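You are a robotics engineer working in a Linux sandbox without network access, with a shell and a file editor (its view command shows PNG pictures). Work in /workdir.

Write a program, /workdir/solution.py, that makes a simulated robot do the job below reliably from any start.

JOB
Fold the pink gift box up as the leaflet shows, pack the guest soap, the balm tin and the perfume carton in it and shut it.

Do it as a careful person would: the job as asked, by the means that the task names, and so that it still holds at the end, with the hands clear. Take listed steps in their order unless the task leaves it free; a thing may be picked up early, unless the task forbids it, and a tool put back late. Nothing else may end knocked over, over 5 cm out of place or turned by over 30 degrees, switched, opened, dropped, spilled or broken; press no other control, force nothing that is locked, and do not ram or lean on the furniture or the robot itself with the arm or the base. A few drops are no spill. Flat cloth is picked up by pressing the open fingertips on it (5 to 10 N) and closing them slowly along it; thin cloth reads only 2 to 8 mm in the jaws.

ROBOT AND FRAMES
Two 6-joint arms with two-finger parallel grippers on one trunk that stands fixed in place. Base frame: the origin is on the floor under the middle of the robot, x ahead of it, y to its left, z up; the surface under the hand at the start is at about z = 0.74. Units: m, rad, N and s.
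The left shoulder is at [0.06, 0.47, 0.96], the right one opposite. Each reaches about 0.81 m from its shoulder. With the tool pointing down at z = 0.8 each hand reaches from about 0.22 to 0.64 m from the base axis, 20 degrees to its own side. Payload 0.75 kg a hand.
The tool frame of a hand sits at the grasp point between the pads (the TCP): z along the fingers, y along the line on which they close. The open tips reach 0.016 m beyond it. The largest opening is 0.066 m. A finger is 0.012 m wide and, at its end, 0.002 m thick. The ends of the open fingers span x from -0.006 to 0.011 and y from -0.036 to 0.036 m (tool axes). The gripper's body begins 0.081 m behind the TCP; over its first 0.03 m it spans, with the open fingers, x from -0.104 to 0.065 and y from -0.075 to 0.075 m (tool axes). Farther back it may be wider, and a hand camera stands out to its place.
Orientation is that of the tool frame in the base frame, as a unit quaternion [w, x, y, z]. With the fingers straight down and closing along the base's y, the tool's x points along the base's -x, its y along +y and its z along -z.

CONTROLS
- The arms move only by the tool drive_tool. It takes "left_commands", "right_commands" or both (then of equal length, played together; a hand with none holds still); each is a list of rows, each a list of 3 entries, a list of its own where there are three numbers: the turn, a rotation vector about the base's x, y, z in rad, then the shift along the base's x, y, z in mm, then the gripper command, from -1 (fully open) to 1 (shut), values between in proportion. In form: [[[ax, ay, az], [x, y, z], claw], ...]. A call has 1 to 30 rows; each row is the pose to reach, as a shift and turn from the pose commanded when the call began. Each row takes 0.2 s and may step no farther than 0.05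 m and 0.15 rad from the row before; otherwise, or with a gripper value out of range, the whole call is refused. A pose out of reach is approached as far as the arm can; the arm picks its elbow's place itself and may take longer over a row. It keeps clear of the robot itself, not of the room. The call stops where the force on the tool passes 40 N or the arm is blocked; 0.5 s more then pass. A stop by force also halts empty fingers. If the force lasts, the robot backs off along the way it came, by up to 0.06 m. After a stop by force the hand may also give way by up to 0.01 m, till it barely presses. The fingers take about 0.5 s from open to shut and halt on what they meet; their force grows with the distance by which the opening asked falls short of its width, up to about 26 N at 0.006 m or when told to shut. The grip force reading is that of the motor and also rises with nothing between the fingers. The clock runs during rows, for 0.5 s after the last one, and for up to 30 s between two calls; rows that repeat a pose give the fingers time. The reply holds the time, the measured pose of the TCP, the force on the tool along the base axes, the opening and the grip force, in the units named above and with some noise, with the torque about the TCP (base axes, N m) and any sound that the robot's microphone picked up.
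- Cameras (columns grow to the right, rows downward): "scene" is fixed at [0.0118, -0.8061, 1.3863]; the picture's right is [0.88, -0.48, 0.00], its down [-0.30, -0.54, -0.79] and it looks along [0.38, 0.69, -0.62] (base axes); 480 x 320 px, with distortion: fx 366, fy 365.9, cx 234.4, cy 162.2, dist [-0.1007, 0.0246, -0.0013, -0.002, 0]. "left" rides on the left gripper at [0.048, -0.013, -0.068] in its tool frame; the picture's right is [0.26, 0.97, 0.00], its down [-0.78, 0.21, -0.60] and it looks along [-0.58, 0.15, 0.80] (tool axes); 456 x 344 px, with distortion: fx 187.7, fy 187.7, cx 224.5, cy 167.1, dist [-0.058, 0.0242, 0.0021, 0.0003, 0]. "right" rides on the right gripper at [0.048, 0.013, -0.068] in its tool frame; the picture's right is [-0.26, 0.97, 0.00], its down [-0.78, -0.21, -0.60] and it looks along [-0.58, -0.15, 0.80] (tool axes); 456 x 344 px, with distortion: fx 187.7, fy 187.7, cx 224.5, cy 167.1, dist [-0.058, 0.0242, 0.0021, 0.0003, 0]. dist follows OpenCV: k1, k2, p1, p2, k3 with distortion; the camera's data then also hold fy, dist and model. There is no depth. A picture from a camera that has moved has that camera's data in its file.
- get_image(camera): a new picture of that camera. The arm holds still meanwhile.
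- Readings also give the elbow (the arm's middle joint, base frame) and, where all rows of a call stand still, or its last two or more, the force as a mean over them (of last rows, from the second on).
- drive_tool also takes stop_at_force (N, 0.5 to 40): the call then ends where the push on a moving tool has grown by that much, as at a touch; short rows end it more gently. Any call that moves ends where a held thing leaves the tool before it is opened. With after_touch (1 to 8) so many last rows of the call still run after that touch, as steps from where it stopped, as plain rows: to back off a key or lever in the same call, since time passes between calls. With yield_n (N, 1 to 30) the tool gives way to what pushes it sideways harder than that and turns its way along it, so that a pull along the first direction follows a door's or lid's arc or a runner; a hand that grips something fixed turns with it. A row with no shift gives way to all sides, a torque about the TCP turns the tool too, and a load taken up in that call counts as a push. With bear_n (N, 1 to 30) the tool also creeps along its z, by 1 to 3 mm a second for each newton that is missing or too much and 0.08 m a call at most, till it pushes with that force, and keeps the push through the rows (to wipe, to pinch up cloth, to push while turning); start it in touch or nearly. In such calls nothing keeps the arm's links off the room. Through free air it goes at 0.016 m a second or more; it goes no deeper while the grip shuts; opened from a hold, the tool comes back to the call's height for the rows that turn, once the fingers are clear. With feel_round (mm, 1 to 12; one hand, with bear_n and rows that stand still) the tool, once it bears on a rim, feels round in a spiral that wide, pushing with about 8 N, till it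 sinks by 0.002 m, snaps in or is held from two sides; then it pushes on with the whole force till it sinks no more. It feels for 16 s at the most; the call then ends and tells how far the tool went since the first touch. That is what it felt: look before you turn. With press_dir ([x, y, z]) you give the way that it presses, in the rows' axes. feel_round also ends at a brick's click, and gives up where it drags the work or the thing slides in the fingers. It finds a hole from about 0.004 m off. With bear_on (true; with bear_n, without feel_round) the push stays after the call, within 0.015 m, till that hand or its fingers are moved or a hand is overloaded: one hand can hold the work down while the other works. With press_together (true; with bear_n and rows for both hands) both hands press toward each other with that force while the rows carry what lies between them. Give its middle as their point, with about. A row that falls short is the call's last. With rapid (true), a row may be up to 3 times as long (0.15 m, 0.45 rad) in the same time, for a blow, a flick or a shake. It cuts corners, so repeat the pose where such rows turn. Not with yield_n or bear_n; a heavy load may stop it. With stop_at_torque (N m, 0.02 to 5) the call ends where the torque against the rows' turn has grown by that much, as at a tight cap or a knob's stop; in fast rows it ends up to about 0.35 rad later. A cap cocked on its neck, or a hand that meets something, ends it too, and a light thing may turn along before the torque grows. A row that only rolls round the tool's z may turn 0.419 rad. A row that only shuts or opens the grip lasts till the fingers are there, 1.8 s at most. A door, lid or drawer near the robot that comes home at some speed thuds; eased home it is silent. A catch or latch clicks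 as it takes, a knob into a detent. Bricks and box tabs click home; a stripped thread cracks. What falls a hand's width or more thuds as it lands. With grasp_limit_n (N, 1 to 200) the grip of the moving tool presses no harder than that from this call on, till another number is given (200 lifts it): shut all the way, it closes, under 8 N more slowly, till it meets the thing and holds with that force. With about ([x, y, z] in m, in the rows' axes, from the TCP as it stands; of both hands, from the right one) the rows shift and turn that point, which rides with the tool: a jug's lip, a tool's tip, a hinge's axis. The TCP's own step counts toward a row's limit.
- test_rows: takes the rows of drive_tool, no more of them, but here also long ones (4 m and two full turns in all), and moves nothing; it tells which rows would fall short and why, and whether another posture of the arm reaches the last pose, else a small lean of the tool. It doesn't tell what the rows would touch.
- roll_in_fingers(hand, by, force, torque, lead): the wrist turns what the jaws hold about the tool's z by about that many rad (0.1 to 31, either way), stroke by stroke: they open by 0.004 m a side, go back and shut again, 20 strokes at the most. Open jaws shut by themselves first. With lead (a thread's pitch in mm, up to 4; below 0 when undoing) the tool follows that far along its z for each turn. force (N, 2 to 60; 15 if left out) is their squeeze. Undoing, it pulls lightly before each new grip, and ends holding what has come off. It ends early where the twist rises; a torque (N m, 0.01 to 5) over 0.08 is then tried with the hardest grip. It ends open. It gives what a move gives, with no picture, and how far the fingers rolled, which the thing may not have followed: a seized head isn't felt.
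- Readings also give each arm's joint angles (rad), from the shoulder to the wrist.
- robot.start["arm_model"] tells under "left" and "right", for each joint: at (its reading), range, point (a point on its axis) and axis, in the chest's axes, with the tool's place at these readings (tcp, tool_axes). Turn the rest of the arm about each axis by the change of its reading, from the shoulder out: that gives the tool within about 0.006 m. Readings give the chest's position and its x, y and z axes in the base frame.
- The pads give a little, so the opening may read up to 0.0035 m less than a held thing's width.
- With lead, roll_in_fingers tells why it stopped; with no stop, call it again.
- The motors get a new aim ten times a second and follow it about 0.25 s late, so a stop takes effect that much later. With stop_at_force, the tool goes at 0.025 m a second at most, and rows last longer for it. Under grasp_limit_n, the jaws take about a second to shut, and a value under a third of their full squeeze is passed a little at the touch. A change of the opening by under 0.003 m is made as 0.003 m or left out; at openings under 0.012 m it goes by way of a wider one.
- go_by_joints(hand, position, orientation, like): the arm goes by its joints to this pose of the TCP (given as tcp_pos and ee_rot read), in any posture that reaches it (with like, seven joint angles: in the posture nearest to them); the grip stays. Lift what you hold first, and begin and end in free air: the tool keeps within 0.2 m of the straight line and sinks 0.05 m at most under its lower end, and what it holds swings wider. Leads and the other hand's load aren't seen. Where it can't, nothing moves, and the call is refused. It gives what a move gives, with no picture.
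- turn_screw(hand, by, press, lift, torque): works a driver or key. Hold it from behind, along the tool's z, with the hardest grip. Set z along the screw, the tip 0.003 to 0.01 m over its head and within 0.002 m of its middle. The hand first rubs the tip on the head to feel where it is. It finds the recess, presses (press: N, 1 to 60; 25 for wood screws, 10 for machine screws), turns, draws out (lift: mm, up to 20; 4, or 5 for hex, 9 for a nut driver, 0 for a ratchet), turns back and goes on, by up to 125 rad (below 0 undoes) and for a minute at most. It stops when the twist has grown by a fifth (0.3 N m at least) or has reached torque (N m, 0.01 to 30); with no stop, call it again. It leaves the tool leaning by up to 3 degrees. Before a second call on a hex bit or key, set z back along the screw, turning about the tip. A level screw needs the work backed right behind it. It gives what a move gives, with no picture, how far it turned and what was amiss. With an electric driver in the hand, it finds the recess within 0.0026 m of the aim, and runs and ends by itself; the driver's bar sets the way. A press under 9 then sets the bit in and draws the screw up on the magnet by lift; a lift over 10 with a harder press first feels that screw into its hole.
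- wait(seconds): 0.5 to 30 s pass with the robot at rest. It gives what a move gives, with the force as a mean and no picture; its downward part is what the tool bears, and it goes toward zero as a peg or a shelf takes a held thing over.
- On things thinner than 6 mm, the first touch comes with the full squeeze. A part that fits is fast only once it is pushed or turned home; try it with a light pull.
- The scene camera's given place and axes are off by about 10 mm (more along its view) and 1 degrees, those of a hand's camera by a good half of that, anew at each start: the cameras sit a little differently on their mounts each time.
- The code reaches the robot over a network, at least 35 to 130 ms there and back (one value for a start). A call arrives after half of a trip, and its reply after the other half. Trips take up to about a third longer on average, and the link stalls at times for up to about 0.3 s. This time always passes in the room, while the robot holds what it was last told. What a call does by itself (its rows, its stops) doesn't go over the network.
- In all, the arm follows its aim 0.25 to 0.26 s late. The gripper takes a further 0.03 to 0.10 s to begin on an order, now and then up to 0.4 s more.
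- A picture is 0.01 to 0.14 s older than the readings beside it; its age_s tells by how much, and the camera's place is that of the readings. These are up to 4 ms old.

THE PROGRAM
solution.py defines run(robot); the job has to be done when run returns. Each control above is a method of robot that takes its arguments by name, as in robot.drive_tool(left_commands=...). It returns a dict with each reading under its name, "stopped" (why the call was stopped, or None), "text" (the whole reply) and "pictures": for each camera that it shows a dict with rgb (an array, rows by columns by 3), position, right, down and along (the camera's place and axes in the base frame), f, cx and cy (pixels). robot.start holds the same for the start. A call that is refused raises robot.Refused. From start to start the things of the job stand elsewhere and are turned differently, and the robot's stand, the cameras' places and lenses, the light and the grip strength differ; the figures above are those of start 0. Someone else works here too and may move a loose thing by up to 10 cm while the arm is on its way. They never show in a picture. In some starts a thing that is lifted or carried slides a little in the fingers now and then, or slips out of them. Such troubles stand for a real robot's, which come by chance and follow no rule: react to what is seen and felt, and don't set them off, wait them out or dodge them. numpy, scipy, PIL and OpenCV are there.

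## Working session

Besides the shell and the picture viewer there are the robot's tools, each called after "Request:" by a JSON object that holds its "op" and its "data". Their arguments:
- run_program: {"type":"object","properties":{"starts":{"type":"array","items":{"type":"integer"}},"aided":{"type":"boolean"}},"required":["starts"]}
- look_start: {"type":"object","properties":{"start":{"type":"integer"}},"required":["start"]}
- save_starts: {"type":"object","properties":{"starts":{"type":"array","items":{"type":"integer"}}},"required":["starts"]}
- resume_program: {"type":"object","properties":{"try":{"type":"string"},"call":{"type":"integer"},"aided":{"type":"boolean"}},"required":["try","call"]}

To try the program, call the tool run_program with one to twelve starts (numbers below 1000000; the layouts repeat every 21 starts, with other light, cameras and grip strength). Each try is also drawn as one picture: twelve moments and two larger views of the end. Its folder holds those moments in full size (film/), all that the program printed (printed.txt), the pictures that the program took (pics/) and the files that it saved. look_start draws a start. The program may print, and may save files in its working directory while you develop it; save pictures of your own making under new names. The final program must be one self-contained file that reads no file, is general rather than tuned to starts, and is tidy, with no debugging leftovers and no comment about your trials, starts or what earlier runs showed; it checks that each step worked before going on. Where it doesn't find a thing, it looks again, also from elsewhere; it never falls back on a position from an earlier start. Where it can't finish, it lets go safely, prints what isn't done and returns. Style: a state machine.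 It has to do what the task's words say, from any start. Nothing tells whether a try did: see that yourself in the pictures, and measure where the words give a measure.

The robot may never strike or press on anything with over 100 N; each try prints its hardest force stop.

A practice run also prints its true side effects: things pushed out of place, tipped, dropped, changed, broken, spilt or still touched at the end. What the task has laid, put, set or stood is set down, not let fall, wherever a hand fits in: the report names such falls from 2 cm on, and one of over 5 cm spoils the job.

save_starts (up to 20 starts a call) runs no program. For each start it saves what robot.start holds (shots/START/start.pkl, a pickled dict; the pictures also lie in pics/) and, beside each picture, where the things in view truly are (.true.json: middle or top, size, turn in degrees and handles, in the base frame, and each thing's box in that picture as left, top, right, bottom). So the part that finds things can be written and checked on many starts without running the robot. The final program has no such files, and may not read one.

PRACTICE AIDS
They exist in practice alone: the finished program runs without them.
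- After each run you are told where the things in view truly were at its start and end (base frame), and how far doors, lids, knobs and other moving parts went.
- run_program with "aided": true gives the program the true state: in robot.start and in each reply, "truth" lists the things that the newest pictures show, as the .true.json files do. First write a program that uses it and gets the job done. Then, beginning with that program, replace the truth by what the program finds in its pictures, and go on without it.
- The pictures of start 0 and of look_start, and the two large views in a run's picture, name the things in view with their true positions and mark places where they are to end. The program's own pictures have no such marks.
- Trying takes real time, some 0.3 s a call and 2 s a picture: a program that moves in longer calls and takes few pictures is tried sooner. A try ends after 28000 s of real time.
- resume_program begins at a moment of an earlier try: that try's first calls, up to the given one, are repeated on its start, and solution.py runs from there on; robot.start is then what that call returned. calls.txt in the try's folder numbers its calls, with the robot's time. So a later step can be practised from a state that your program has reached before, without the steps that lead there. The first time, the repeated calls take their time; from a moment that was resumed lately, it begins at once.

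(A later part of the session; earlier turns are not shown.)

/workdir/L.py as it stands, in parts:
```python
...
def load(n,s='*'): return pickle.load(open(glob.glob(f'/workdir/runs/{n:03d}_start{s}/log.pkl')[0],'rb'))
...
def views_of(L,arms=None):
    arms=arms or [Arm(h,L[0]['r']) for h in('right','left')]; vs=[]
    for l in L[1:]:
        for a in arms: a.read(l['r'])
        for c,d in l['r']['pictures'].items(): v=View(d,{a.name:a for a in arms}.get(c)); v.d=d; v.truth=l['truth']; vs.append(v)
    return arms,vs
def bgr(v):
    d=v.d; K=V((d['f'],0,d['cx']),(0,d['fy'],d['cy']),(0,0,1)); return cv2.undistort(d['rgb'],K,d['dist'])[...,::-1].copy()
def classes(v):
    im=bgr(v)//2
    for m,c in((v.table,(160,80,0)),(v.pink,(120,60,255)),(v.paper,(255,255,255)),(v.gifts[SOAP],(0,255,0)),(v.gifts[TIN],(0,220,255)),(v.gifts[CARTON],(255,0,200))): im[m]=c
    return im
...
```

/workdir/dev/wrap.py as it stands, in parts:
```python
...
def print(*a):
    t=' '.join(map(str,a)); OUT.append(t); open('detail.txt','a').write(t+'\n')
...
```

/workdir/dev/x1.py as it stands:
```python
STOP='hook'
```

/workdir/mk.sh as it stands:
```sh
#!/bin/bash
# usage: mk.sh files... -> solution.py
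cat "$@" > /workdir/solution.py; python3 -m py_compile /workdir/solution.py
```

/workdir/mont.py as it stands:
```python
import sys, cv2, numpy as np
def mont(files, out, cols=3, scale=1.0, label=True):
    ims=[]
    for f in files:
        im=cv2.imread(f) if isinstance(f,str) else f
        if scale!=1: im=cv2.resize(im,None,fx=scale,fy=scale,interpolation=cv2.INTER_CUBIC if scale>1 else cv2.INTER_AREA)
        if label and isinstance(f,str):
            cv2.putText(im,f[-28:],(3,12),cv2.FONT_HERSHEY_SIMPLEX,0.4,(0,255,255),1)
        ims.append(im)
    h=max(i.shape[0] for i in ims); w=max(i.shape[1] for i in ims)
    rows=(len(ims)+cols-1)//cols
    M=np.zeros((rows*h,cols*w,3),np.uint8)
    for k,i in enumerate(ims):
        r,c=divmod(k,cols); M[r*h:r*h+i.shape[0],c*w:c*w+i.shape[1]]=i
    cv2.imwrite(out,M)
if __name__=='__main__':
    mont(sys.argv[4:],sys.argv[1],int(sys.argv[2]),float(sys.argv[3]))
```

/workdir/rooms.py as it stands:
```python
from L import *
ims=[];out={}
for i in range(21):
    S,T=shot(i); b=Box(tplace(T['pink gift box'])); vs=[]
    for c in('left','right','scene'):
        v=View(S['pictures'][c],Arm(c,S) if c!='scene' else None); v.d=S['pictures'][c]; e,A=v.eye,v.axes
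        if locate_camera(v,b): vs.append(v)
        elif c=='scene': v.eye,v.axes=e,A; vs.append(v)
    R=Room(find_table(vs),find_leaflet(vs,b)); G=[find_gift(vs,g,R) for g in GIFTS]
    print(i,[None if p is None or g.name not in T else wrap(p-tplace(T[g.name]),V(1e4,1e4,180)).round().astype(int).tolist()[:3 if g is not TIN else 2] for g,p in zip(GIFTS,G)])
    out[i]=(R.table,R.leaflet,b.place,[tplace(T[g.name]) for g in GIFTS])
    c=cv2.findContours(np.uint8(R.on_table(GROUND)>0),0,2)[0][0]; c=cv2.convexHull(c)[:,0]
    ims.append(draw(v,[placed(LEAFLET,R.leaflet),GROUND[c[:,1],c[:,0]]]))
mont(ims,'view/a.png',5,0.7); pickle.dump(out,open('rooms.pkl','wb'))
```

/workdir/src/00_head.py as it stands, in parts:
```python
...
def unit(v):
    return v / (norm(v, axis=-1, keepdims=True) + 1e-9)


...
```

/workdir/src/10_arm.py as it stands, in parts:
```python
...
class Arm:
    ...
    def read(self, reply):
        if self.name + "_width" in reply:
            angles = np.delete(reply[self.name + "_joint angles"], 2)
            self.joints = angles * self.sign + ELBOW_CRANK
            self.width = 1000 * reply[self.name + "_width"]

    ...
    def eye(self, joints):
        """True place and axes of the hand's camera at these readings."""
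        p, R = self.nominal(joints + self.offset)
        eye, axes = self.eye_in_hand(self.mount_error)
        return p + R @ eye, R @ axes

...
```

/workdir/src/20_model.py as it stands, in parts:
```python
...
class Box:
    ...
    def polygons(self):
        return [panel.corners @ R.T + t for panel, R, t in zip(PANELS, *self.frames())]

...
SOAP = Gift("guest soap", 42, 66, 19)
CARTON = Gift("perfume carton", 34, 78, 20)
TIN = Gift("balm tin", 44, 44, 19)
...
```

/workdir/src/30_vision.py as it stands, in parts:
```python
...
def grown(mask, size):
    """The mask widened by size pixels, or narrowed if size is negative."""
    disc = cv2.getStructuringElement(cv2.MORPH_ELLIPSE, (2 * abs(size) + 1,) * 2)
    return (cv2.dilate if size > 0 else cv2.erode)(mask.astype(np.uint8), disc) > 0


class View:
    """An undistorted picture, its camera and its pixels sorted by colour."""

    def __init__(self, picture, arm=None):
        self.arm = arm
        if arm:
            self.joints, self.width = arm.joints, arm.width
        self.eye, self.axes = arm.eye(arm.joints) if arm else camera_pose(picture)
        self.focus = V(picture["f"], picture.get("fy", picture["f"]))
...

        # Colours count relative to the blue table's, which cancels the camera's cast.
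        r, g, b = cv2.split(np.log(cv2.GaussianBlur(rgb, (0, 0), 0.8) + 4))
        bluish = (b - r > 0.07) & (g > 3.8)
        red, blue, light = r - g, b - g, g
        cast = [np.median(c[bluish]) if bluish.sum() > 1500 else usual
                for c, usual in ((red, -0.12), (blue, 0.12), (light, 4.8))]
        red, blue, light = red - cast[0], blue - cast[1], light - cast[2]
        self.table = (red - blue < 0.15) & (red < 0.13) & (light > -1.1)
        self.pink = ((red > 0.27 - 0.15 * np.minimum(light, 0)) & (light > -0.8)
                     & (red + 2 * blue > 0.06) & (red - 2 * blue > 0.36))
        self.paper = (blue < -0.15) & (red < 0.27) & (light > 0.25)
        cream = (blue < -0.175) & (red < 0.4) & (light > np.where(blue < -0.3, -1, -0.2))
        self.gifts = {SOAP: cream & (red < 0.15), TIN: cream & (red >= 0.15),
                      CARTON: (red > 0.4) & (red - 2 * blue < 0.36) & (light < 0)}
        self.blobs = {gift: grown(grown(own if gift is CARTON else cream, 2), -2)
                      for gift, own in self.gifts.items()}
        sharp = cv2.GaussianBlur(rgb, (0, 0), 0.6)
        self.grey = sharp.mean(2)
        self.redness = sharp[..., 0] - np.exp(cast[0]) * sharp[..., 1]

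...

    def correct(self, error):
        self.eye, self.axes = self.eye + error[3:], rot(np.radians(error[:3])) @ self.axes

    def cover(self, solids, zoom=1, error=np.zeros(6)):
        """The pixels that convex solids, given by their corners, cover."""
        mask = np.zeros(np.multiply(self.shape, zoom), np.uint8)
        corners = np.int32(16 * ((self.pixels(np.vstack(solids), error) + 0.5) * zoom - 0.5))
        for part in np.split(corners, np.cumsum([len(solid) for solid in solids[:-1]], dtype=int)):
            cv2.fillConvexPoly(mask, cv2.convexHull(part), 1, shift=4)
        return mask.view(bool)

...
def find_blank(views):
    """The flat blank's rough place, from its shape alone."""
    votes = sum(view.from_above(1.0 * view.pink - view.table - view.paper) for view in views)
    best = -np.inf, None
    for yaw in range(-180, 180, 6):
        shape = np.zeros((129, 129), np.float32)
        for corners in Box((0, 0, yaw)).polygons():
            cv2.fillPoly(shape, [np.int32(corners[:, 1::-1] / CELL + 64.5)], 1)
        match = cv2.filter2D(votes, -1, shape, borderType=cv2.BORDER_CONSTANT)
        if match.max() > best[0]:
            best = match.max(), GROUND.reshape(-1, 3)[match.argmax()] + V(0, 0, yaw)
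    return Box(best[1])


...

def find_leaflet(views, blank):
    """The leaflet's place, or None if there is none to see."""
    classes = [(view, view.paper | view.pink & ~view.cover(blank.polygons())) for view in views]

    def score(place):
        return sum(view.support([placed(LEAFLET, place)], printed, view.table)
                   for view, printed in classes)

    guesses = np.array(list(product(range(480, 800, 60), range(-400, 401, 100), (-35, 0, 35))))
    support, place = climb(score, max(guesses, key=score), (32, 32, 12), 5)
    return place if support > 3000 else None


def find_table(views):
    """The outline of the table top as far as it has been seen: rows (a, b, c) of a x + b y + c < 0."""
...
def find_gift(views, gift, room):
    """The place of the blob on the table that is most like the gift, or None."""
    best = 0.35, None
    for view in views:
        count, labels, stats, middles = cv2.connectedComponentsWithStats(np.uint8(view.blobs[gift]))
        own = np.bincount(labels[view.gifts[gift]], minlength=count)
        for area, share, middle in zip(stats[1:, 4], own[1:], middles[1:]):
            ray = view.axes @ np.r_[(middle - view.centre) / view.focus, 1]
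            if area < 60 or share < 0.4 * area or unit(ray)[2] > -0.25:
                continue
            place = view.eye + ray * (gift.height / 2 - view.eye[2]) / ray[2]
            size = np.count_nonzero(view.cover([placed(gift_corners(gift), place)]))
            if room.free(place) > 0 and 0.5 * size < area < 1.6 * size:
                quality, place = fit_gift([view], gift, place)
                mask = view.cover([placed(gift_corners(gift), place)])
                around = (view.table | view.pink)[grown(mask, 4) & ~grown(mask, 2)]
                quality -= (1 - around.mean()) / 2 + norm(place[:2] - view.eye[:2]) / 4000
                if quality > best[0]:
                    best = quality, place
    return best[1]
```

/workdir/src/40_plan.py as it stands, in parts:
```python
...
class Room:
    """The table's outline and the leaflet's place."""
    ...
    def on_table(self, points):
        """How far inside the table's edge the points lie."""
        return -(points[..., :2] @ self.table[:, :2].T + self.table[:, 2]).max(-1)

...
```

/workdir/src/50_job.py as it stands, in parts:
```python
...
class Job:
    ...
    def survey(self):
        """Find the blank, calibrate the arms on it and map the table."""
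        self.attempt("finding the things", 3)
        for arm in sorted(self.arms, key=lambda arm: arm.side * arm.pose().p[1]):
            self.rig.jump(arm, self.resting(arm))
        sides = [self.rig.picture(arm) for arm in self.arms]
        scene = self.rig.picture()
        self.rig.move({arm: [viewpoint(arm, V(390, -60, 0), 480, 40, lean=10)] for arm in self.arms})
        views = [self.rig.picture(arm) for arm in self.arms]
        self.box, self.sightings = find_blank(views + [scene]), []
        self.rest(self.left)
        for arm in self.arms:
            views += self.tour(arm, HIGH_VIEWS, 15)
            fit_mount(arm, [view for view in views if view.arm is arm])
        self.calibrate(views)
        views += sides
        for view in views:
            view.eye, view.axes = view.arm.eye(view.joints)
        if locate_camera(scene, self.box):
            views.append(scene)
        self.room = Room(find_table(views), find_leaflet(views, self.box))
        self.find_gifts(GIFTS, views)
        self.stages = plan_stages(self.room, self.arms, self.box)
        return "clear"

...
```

Request:
{"op": "run_program", "data": {"starts": [7], "aided": true}}

```text
start 7: the program crashed; ended at 93 s after 62 calls; force stops 0; side effects: none; picture: runs/045_start7/film.png
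truly, at the start (base frame, m): pink gift box middle [0.358, -0.003, 0.741], turned -103.0 degrees; guest soap middle [0.497, 0.285, 0.749], turned 79.0 degrees; pink gift box inside top [0.36, -0.003, 0.743], turned -103.0 degrees; balm tin middle [0.397, 0.256, 0.749], turned 164.0 degrees; perfume carton middle [0.477, -0.241, 0.75], turned -8.0 degrees; pink gift box right side middle [0.335, -0.108, 0.741], turned to 0.0 degrees (shut 90.0, open 0.0); pink gift box right back ear middle [0.41, -0.124, 0.741], turned to 0.0 degrees (shut 90.0, open 0.0); pink gift box right front ear middle [0.258, -0.09, 0.741], turned to -0.0 degrees (shut 90.0, open 0.0); pink gift box back wall middle [0.434, -0.02, 0.741], turned to -0.0 degrees (shut 90.0, open 0.0); pink gift box front wall middle [0.283, 0.014, 0.741], turned to -0.0 degrees (shut 90.0, open 0.0); pink gift box wall top middle [0.26, 0.019, 0.741], turned to -0.0 degrees (shut 90.0, open 0.0); pink gift box right lid wing middle [0.485, -0.13, 0.741], turned to 0.0 degrees (shut 90.0, open 0.0); pink gift box inner wall middle [0.237, 0.024, 0.741], turned to 0.0 degrees (shut 90.0, open 0.0); pink gift box lid middle [0.504, -0.035, 0.741], turned to -0.0 degrees (shut 90.0, open 0.0); pink gift box left side middle [0.382, 0.102, 0.741], turned to 0.0 degrees (shut 90.0, open 0.0); pink gift box left back ear middle [0.456, 0.085, 0.741], turned to 0.0 degrees (shut 90.0, open 0.0)
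truly, at the end (base frame, m): pink gift box middle [0.358, -0.003, 0.741], turned -103.0 degrees; guest soap middle [0.497, 0.285, 0.749], turned 79.0 degrees; pink gift box inside top [0.36, -0.003, 0.743], turned -103.0 degrees; balm tin middle [0.545, 0.379, 0.749], turned -141.0 degrees; perfume carton middle [0.504, -0.301, 0.75], turned -90.0 degrees; pink gift box right back ear middle [0.41, -0.124, 0.741], turned to 0.0 degrees (shut 90.0, open 0.0); pink gift box right lid wing middle [0.485, -0.13, 0.741], turned to 0.0 degrees (shut 90.0, open 0.0); pink gift box left side middle [0.382, 0.102, 0.741], turned to 0.0 degrees (shut 90.0, open 0.0); pink gift box right side middle [0.335, -0.108, 0.741], turned to 0.0 degrees (shut 90.0, open 0.0); pink gift box left front ear middle [0.305, 0.119, 0.741], turned to -0.0 degrees (shut 90.0, open 0.0); pink gift box left back ear middle [0.456, 0.085, 0.741], turned to 0.0 degrees (shut 90.0, open 0.0); pink gift box right front ear middle [0.258, -0.09, 0.741], turned to -0.0 degrees (shut 90.0, open 0.0); pink gift box left lid wing middle [0.527, 0.058, 0.741], turned to 0.0 degrees (shut 90.0, open 0.0); pink gift box back wall middle [0.434, -0.02, 0.741], turned to -0.0 degrees (shut 90.0, open 0.0); pink gift box lid middle [0.504, -0.035, 0.741], turned to -0.0 degrees (shut 90.0, open 0.0); pink gift box lid flap middle [0.57, -0.05, 0.741], turned to 0.0 degrees (shut 90.0, open 0.0)
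truly, parts that move: pink gift box right side turns from 90 (shut) to 0 (open) degrees: 0 at the start, 0 to 0 on the way, 0 at the end; pink gift box right back ear turns from 90 (shut) to 0 (open) degrees: 0 at the start, 0 to 0 on the way, 0 at the end; pink gift box right front ear turns from 90 (shut) to 0 (open) degrees: -0 at the start, -0 to -0 on the way, -0 at the end; pink gift box back wall turns from 90 (shut) to 0 (open) degrees: -0 at the start, -0 to -0 on the way, -0 at the end; pink gift box front wall turns from 90 (shut) to 0 (open) degrees: -0 at the start, -0 to -0 on the way, -0 at the end; pink gift box wall top turns from 90 (shut) to 0 (open) degrees: -0 at the start, -0 to -0 on the way, -0 at the end; pink gift box right lid wing turns from 90 (shut) to 0 (open) degrees: 0 at the start, 0 to 0 on the way, 0 at the end; pink gift box inner wall turns from 90 (shut) to 0 (open) degrees: 0 at the start, 0 to 0 on the way, 0 at the end
  GIFT balm tin None 
  GIFT balm tin None 
  GIFT balm tin None 
calls 63 pics 27 cpu 3 clock 92.7
Traceback (most recent call last):
  File "solution.py", line 1802, in run
    job.run()
    ~~~~~~~^^
  File "solution.py", line 1201, in run
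    self.state = self.step()
                 ~~~~~~~~~^^
  File "solution.py", line 1746, in step
    return _step(self)
  File "solution.py", line 1204, in step
    return getattr(self, self.state)()
           ~~~~~~~~~~~~~~~~~~~~~~~~~^^
  File "solution.py", line 1354, in clear
    self.put(arm, gift, grip, place, choose_spot(self.room, keep_out, arm, grip, gift, place, others))
    ~~~~~~~~^^^^^^^^^^^^^^^^^^^^^^^^^^^^^^^^^^^^^^^^^^^^^^^^^^^^^^^^^^^^^^^^^^^^^^^^^^^^^^^^^^^^^^^^^^
  File "solution.py", line 1399, in put
    self.find_gifts([gift])
    ~~~~~~~~~~~~~~~^^^^^^^^
  File "solution.py", line 1310, in find_gifts
    raise Trouble(f"the {missing[0].name} is nowhere to be seen")
<run_path>.Trouble: the balm tin is nowhere to be seen
```

```bash
cd /workdir; cat > d.sh <<'E'
#!/bin/bash
# d.sh RUN START [from to]: overview, or details between two calls
f=$(ls /workdir/runs/$(printf %03d $1)_start$2/detail.txt)
if [ -z "$3" ]; then grep -v '^\.' $f; else awk -v a=$3 -v b=$4 '{ if (match($0,/^[.[][0-9]+/)) n=substr($0,2,RLENGTH-1)+0; if (n>=a && n<=b) print }' $f; fi
E
chmod +x d.sh; ./d.sh 45 7
```

```text
[1] 0.0 survey
  CAL [12] 0.87 [-7.7  1.4  0.5] [-0.5 -0.5  0.7  2.   1.1  3. ] [ 0.1 -0.5  0.6  0.5  1.4 -2.1]
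  GIFT guest soap [491.  286.1  81.5] [-6.   1.1  2.5]
  GIFT perfume carton [ 471.2 -241.1   -8. ] [-5.8 -0.1  0. ]
  GIFT balm tin [389.9 258.1   6.5] [-7.1  2.1 22.5]
[32] 42.2 clear
  GIFT perfume carton [ 469.1 -238.    -8. ] [-7.9  3.   0. ]
  GIFT perfume carton [ 497.6 -300.3   89.5] [-6.4  0.7 -0.5]
[42] 64.1 clear
  GIFT balm tin [391.4 258.4  10.2] [-5.6  2.4 26.2]
  GIFT balm tin None 
  GIFT balm tin None 
  GIFT balm tin None 
  GIFT balm tin None 
  GIFT balm tin None 
calls 63 pics 27 cpu 3 clock 92.7
```

```bash
cd /workdir && wc -l src/*.py | tr '\n' ' '; cat > t.py <<'E'
from L import *
L=load(45); arms,vs=views_of(L); ims=[]
for v in [vs[-10],vs[-9],vs[-7]]: ims+=[bgr(v),classes(v)]
mont(ims[::2]+ims[1::2],'view/a.png',3)
E
python t.py
```

```text
  104 src/00_head.py   220 src/10_arm.py   118 src/20_model.py   369 src/30_vision.py    58 src/40_plan.py   162 src/45_poses.py   143 src/47_stages.py   541 src/50_job.py  1715 total 
```

View /workdir/view/a.png

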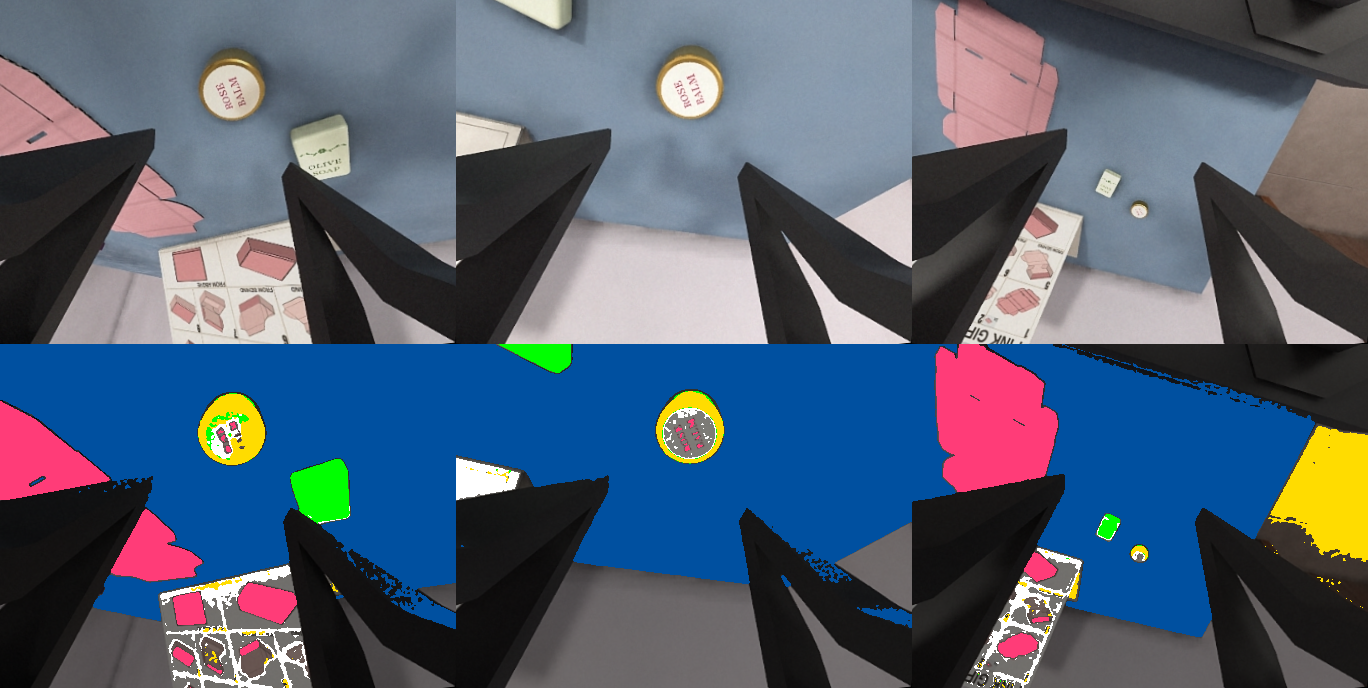

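```bash
cd /workdir && python - <<'E'
p='src/30_vision.py'; s=open(p).read()
a=s.index("        self.paper = "); b=s.index("        sharp = cv2")
s=s[:a]+'''        self.pale = ~self.table & ~self.pink & (light > -0.1)
        self.gifts = {SOAP: (blue < -0.17) & (red + 0.2 * blue < 0.095) & (light > -0.5),
                      TIN: (blue < -0.3) & (red > 0.17) & (light > -1),
                      CARTON: (red > 0.4) & (red - 2 * blue < 0.36) & (light < 0)}
        cream = filled(self.pale | self.gifts[SOAP] | self.gifts[TIN])
        self.blobs = {SOAP: cream, TIN: cream, CARTON: filled(grown(grown(self.gifts[CARTON], 2), -2))}
'''+s[b:]
s=s.replace("self.table = (red - blue < 0.15) & (red < 0.13) & (light > -1.1)","self.table = (red - blue < np.minimum(0.15, 0.22 + 0.15 * light)) & (red < 0.13) & (light > -1.1)")
s=s.replace("view.paper","view.pale").replace("share < 0.4 * area","share < (0.15 if gift is TIN else 0.45) * area")
s=s.replace('''class View:''','''def filled(mask):
    """The mask without its holes and its thin lines."""
    solid = np.uint8(grown(grown(mask, -1), 1))
    cv2.drawContours(solid, cv2.findContours(solid, cv2.RETR_EXTERNAL, cv2.CHAIN_APPROX_SIMPLE)[0], -1, 1, -1)
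    return solid > 0


class View:''')
s=s.replace('''def find_leaflet(views, blank):
    """The leaflet's place, or None if there is none to see."""
    classes = [(view, view.pale | view.pink & ~view.cover(blank.polygons())) for view in views]
''','''def find_leaflet(views, blank, room):
    """The leaflet's place, from the part of the table that it hides; None if there is none."""
    classes = []
    for view in views:
        spots = view.hit(np.dstack(np.indices(view.shape)[::-1]), 0)
        printed = view.pale | view.pink & ~view.cover(blank.polygons())
        classes.append((view, printed & (room.on_table(spots) > 0)))
''')
s=s.replace('''    def correct(self''','''    def hit(self, pixels, height):
        """Where the rays through the pixels come down to a height."""
        rays = ((pixels - self.centre) / self.focus) @ self.axes[:, :2].T + self.axes[:, 2]
        return self.eye + rays * (height - self.eye[2]) / np.minimum(rays[..., 2:], -1e-3)

    def correct(self''')
s=s.replace('''            ray = view.axes @ np.r_[(middle - view.centre) / view.focus, 1]
''','').replace(" or unit(ray)[2] > -0.25:",":").replace("place = view.eye + ray * (gift.height / 2 - view.eye[2]) / ray[2]","place = view.hit(middle, gift.height / 2)")
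open(p,'w').write(s)
p='src/50_job.py'; s=open(p).read()
s=s.replace("        self.room = Room(find_table(views), find_leaflet(views, self.box))\n","        self.room = Room(find_table(views))\n        self.room.leaflet = find_leaflet(views, self.box, self.room)\n")
open(p,'w').write(s)
s=open('rooms.py').read().replace("R=Room(find_table(vs),find_leaflet(vs,b));","R=Room(find_table(vs)); R.leaflet=find_leaflet(vs,b,R);").replace("print(i,","print(i,(R.leaflet-OLD[i][1]).astype(int),").replace("ims=[];out={}","ims=[];out={};OLD=pickle.load(open('rooms.pkl','rb'))").replace("; pickle.dump(out,open('rooms.pkl','wb'))","")
open('rooms.py','w').write(s)
E
python rooms.py | tr -d ' ' | tr '\n' ' '; ./mk.sh src/*.py dev/wrap.py dev/x1.py
```

```text
0[-12-20][[1,1,-3],[2,0,0],[1,2]] 1[-12-40][[1,1,1],[1,0,1],None] 2[-840][[-3,-1,2],[3,-1,-1],[-1,0]] 3[-1000][[0,0,1],[-3,0,-2],[2,-1]] 4[-6-20][[2,0,0],[-2,0,0],[2,-2]] 5[-1200][[1,-2,-2],[-2,0,1],None] 6[-620][[0,-1,-2],[2,0,2],None] 7[-1020][None,[-2,1,0],None] 8[-6-60][[1,0,1],[2,-1,3],[1,0]] 9[-800][[2,0,0],[-2,-2,4],None] 10[-14-20][[2,1,2],[3,0,0],[0,1]] 11[-4-20][[2,0,0],None,[3,0]] 12[-600][[-1,1,-1],[4,1,1],[1,4]] 13[-820][[-1,-2,0],[1,0,0],[1,0]] 14[-8-185][[-1,-1,0],None,[-1,0]] 15[-620][[0,-2,-4],[-2,-1,0],[2,-2]] 16[-600][[0,0,1],[0,1,1],[1,0]] 17[-600][[3,0,-2],[1,0,-1],[5,0]] 18[-400][[1,-1,2],[-1,-2,4],[2,1]] 19[-1000][None,[-2,1,-4],None] 20[-86-1][[-1,-1,0],[2,1,-1],None] 
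```

Request:
{"op": "run_program", "data": {"starts": [7], "aided": true}}

```text
start 7: the program crashed; ended at 221 s after 118 calls; force stops 0; side effects: gb box right side is still touched; picture: runs/046_start7/film.png
truly, at the start (base frame, m): pink gift box middle [0.358, -0.003, 0.741], turned -103.0 degrees; guest soap middle [0.497, 0.285, 0.749], turned 79.0 degrees; pink gift box inside top [0.36, -0.003, 0.743], turned -103.0 degrees; balm tin middle [0.397, 0.256, 0.749], turned 164.0 degrees; perfume carton middle [0.477, -0.241, 0.75], turned -8.0 degrees; pink gift box right side middle [0.335, -0.108, 0.741], turned to 0.0 degrees (shut 90.0, open 0.0); pink gift box right back ear middle [0.41, -0.124, 0.741], turned to 0.0 degrees (shut 90.0, open 0.0); pink gift box right front ear middle [0.258, -0.09, 0.741], turned to -0.0 degrees (shut 90.0, open 0.0); pink gift box back wall middle [0.434, -0.02, 0.741], turned to -0.0 degrees (shut 90.0, open 0.0); pink gift box front wall middle [0.283, 0.014, 0.741], turned to -0.0 degrees (shut 90.0, open 0.0); pink gift box wall top middle [0.26, 0.019, 0.741], turned to -0.0 degrees (shut 90.0, open 0.0); pink gift box right lid wing middle [0.485, -0.13, 0.741], turned to 0.0 degrees (shut 90.0, open 0.0); pink gift box inner wall middle [0.237, 0.024, 0.741], turned to 0.0 degrees (shut 90.0, open 0.0); pink gift box lid middle [0.504, -0.035, 0.741], turned to -0.0 degrees (shut 90.0, open 0.0); pink gift box left side middle [0.382, 0.102, 0.741], turned to 0.0 degrees (shut 90.0, open 0.0); pink gift box left back ear middle [0.456, 0.085, 0.741], turned to 0.0 degrees (shut 90.0, open 0.0)
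truly, at the end (base frame, m): pink gift box middle [0.395, 0.069, 0.745], turned -102.0 degrees; guest soap middle [0.497, 0.285, 0.749], turned 79.0 degrees; pink gift box inside top [0.396, 0.068, 0.747], turned -102.0 degrees; balm tin middle [0.567, 0.379, 0.749], turned -141.0 degrees; perfume carton middle [0.503, -0.301, 0.75], turned -90.0 degrees; pink gift box right side middle [0.373, -0.036, 0.741], turned to 2.3 degrees (shut 90.0, open 0.0); pink gift box right back ear middle [0.448, -0.051, 0.742], turned to 0.2 degrees (shut 90.0, open 0.0); pink gift box right front ear middle [0.296, -0.02, 0.742], turned to 0.6 degrees (shut 90.0, open 0.0); pink gift box back wall middle [0.47, 0.053, 0.745], turned to 0.3 degrees (shut 90.0, open 0.0); pink gift box front wall middle [0.319, 0.084, 0.745], turned to 0.5 degrees (shut 90.0, open 0.0); pink gift box right lid wing middle [0.524, -0.056, 0.742], turned to 0.7 degrees (shut 90.0, open 0.0); pink gift box wall top middle [0.296, 0.089, 0.745], turned to -0.0 degrees (shut 90.0, open 0.0); pink gift box inner wall middle [0.273, 0.094, 0.746], turned to -0.0 degrees (shut 90.0, open 0.0); pink gift box lid middle [0.541, 0.039, 0.746], turned to 0.5 degrees (shut 90.0, open 0.0); pink gift box left front ear middle [0.339, 0.189, 0.749], turned to 0.2 degrees (shut 90.0, open 0.0); pink gift box left side middle [0.416, 0.174, 0.749], turned to 0.0 degrees (shut 90.0, open 0.0)
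truly, parts that move: pink gift box right side turns from 90 (shut) to 0 (open) degrees: 0 at the start, 0 to 9.2 on the way, 2.3 at the end; pink gift box right back ear turns from 90 (shut) to 0 (open) degrees: 0 at the start, 0 to 0.2 on the way, 0.2 at the end; pink gift box right front ear turns from 90 (shut) to 0 (open) degrees: -0 at the start, -0 to 0.6 on the way, 0.6 at the end; pink gift box back wall turns from 90 (shut) to 0 (open) degrees: -0 at the start, -0 to 1 on the way, 0.3 at the end; pink gift box front wall turns from 90 (shut) to 0 (open) degrees: -0 at the start, -0 to 0.5 on the way, 0.5 at the end; pink gift box wall top turns from 90 (shut) to 0 (open) degrees: -0 at the start, -0 to -0 on the way, -0 at the end; pink gift box right lid wing turns from 90 (shut) to 0 (open) degrees: 0 at the start, 0 to 0.7 on the way, 0.7 at the end; pink gift box inner wall turns from 90 (shut) to 0 (open) degrees: 0 at the start, 0 to 0 on the way, -0 at the end
[95] 152.9 sides
  LOOK err[-7.7  0.9 -0.4] mis 0.001 s+ 4/4 |
[110] 191.5 sides
calls 119 pics 41 cpu 6 clock 221.1
Traceback (most recent call last):
  File "solution.py", line 1818, in run
    job.run()
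    ~~~~~~~^^
  File "solution.py", line 1216, in run
    self.state = self.step()
                 ~~~~~~~~~^^
  File "solution.py", line 1762, in step
    return _step(self)
  File "solution.py", line 1219, in step
    return getattr(self, self.state)()
           ~~~~~~~~~~~~~~~~~~~~~~~~~^^
  File "solution.py", line 1520, in sides
    self.fold(self.hand_at(end), side_leaf(end), 141)
    ~~~~~~~~~^^^^^^^^^^^^^^^^^^^^^^^^^^^^^^^^^^^^^^^^
  File "solution.py", line 1509, in fold
    self.prise(arm, leaf, 14, 26)
    ~~~~~~~~~~^^^^^^^^^^^^^^^^^^^
  File "solution.py", line 1489, in prise
    self.work(arm, *[leaf.lever(arm, inset, tilt, width).opened(0).pushing(z=-PRISE) for tilt in tilts], step=10)
    ~~~~~~~~~^^^^^^^^^^^^^^^^^^^^^^^^^^^^^^^^^^^^^^^^^^^^^^^^^^^^^^^^^^^^^^^^^^^^^^^^^^^^^^^^^^^^^^^^^^^^^^^^^^^^
  File "solution.py", line 1246, in work
    self.go(arm, *[pose.at(self.box.place) for pose in way], **options)
    ~~~~~~~^^^^^^^^^^^^^^^^^^^^^^^^^^^^^^^^^^^^^^^^^^^^^^^^^^^^^^^^^^^^
  File "solution.py", line 1242, in go
    self.rig.move({arm: way}, **options)
    ~~~~~~~~~~~~~^^^^^^^^^^^^^^^^^^^^^^^
  File "solution.py", line 1791, in move
    try: _move(self,ways,*a,**k)
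         ~~~~~^^^^^^^^^^^^^^^^^^
  File "solution.py", line 283, in move
    rows = {arm: arm.rows(way, np.max([*paces.values()], 0) if abreast else paces[arm])
                 ~~~~~~~~^^^^^^^^^^^^^^^^^^^^^^^^^^^^^^^^^^^^^^^^^^^^^^^^^^^^^^^^^^^^^^
  File "solution.py", line 215, in rows
    raise Trouble(f"the {self.name} hand can't reach {pose.p.round()}")
<run_path>.Trouble: the right hand can't reach [368. -45.  27.]
```

```bash
cd /workdir; ./d.sh 46 7
```

```text
[1] 0.0 survey
  CAL [12] 0.86 [-7.4  1.9  0.5] [-0.5 -0.4  0.6  2.1  1.1  2.8] [ 0.2 -0.5  0.6  0.4  1.4 -2. ]
  GIFT guest soap [487.6 290.7  77. ] [-9.4  5.7 -2. ]
  GIFT perfume carton [ 471.4 -240.3   -8.8] [-5.6  0.7 -0.8]
  GIFT balm tin [391.5 259.2   8. ] [-5.5  3.2 24. ]
[32] 42.6 clear
  GIFT perfume carton [ 470.7 -239.1   -8. ] [-6.3  1.9  0. ]
  GIFT perfume carton [ 495.1 -300.5   89.5] [-7.9  0.5 -0.5]
[42] 66.0 clear
  GIFT balm tin [390.9 259.   15.5] [-6.1  3.  31.5]
  GIFT balm tin [561.6 382.2  20.8] [ -5.4   3.2 -18.2]
[52] 86.2 clear
[52] 86.2 drag
  LOOK err[-6.2  0.7  0.3] mis 0.000  |
[58] 100.5 drag
  LOOK err[-7.2  0.8  0. ] mis 0.000  |
[61] 102.9 sharpen
  CAL [12, 14] 0.82 [-6.9  1.2  0.1] [-0.3 -0.4  0.4  1.9  1.2  3.3] [ 0.1 -0.4  0.6  0.5  1.4 -2.1]
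  LOOK err[-7.3  1.8  0. ] mis 0.000  |
[95] 152.9 sides
  LOOK err[-7.7  0.9 -0.4] mis 0.001 s+ 4/4 |
[110] 191.5 sides
calls 119 pics 41 cpu 6 clock 221.1
```

```bash
cd /workdir && ls && wc -l src/*.py dev/*.py
```

```text
L.py
__pycache__
at.py
ba.py
cal13.pkl
cal4.pkl
cal7.pkl
d.sh
dev
dry.py
fing.py
hid.py
lay.py
lib.py
mk.sh
mont.py
outline.py
pics
rooms.pkl
rooms.py
runs
shots
solution.py
src
start0
t.py
view
views.pkl
   104 src/00_head.py
   220 src/10_arm.py
   118 src/20_model.py
   384 src/30_vision.py
    58 src/40_plan.py
   162 src/45_poses.py
   143 src/47_stages.py
   542 src/50_job.py
    40 dev/base.py
    95 dev/base0.py
    10 dev/e1.py
    15 dev/e2.py
    23 dev/e3.py
    11 dev/e4.py
    22 dev/e5.py
    28 dev/e6.py
    29 dev/e7.py
    19 dev/e8.py
     4 dev/e9.py
     5 dev/main.py
   139 dev/ops.py
   115 dev/rig.py
    17 dev/vis.py
    93 dev/wrap.py
     1 dev/x1.py
  2397 total
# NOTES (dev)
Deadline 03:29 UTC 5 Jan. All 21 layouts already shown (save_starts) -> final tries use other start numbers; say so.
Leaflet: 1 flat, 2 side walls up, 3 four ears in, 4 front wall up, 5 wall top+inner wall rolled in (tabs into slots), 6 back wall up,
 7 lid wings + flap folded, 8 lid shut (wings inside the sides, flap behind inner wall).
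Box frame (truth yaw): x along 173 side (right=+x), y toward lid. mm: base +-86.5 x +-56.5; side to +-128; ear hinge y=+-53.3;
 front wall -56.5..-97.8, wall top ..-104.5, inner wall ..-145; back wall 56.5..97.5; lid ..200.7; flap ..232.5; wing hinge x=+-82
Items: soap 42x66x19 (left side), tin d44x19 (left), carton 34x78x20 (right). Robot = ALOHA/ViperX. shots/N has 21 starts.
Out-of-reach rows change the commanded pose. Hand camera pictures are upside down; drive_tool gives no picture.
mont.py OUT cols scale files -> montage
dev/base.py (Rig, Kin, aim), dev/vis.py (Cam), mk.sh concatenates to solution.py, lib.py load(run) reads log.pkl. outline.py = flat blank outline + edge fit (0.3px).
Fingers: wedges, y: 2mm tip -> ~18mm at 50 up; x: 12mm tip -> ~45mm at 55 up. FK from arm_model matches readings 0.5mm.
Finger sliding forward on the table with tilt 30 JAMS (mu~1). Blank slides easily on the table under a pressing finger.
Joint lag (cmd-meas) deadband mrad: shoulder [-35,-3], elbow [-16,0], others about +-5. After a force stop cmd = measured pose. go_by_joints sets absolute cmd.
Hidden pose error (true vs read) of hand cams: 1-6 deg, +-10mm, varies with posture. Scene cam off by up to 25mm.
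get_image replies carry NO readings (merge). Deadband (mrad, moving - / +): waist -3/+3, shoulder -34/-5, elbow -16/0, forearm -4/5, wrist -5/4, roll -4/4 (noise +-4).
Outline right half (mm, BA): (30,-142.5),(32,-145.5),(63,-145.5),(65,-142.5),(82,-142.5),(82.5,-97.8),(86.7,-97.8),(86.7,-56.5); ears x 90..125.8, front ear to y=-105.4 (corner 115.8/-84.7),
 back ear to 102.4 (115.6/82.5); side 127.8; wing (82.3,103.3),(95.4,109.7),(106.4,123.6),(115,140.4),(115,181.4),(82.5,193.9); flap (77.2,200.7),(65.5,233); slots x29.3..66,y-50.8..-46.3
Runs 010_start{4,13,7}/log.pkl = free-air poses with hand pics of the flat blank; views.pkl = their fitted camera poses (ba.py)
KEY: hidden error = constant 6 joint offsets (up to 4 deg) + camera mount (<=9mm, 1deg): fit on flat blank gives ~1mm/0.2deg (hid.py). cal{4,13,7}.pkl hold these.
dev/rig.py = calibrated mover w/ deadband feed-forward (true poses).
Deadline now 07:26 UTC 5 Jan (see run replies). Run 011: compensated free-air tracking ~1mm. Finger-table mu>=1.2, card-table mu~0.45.
Arm stiffness: radial 3-4 N/mm, vertical ~1, tangential (waist) 0.2 -> use force feed-forward dq=K^-1 J^T F. Side wall lifted by edge friction to 8deg then slipped (push too weak/sideways).
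```

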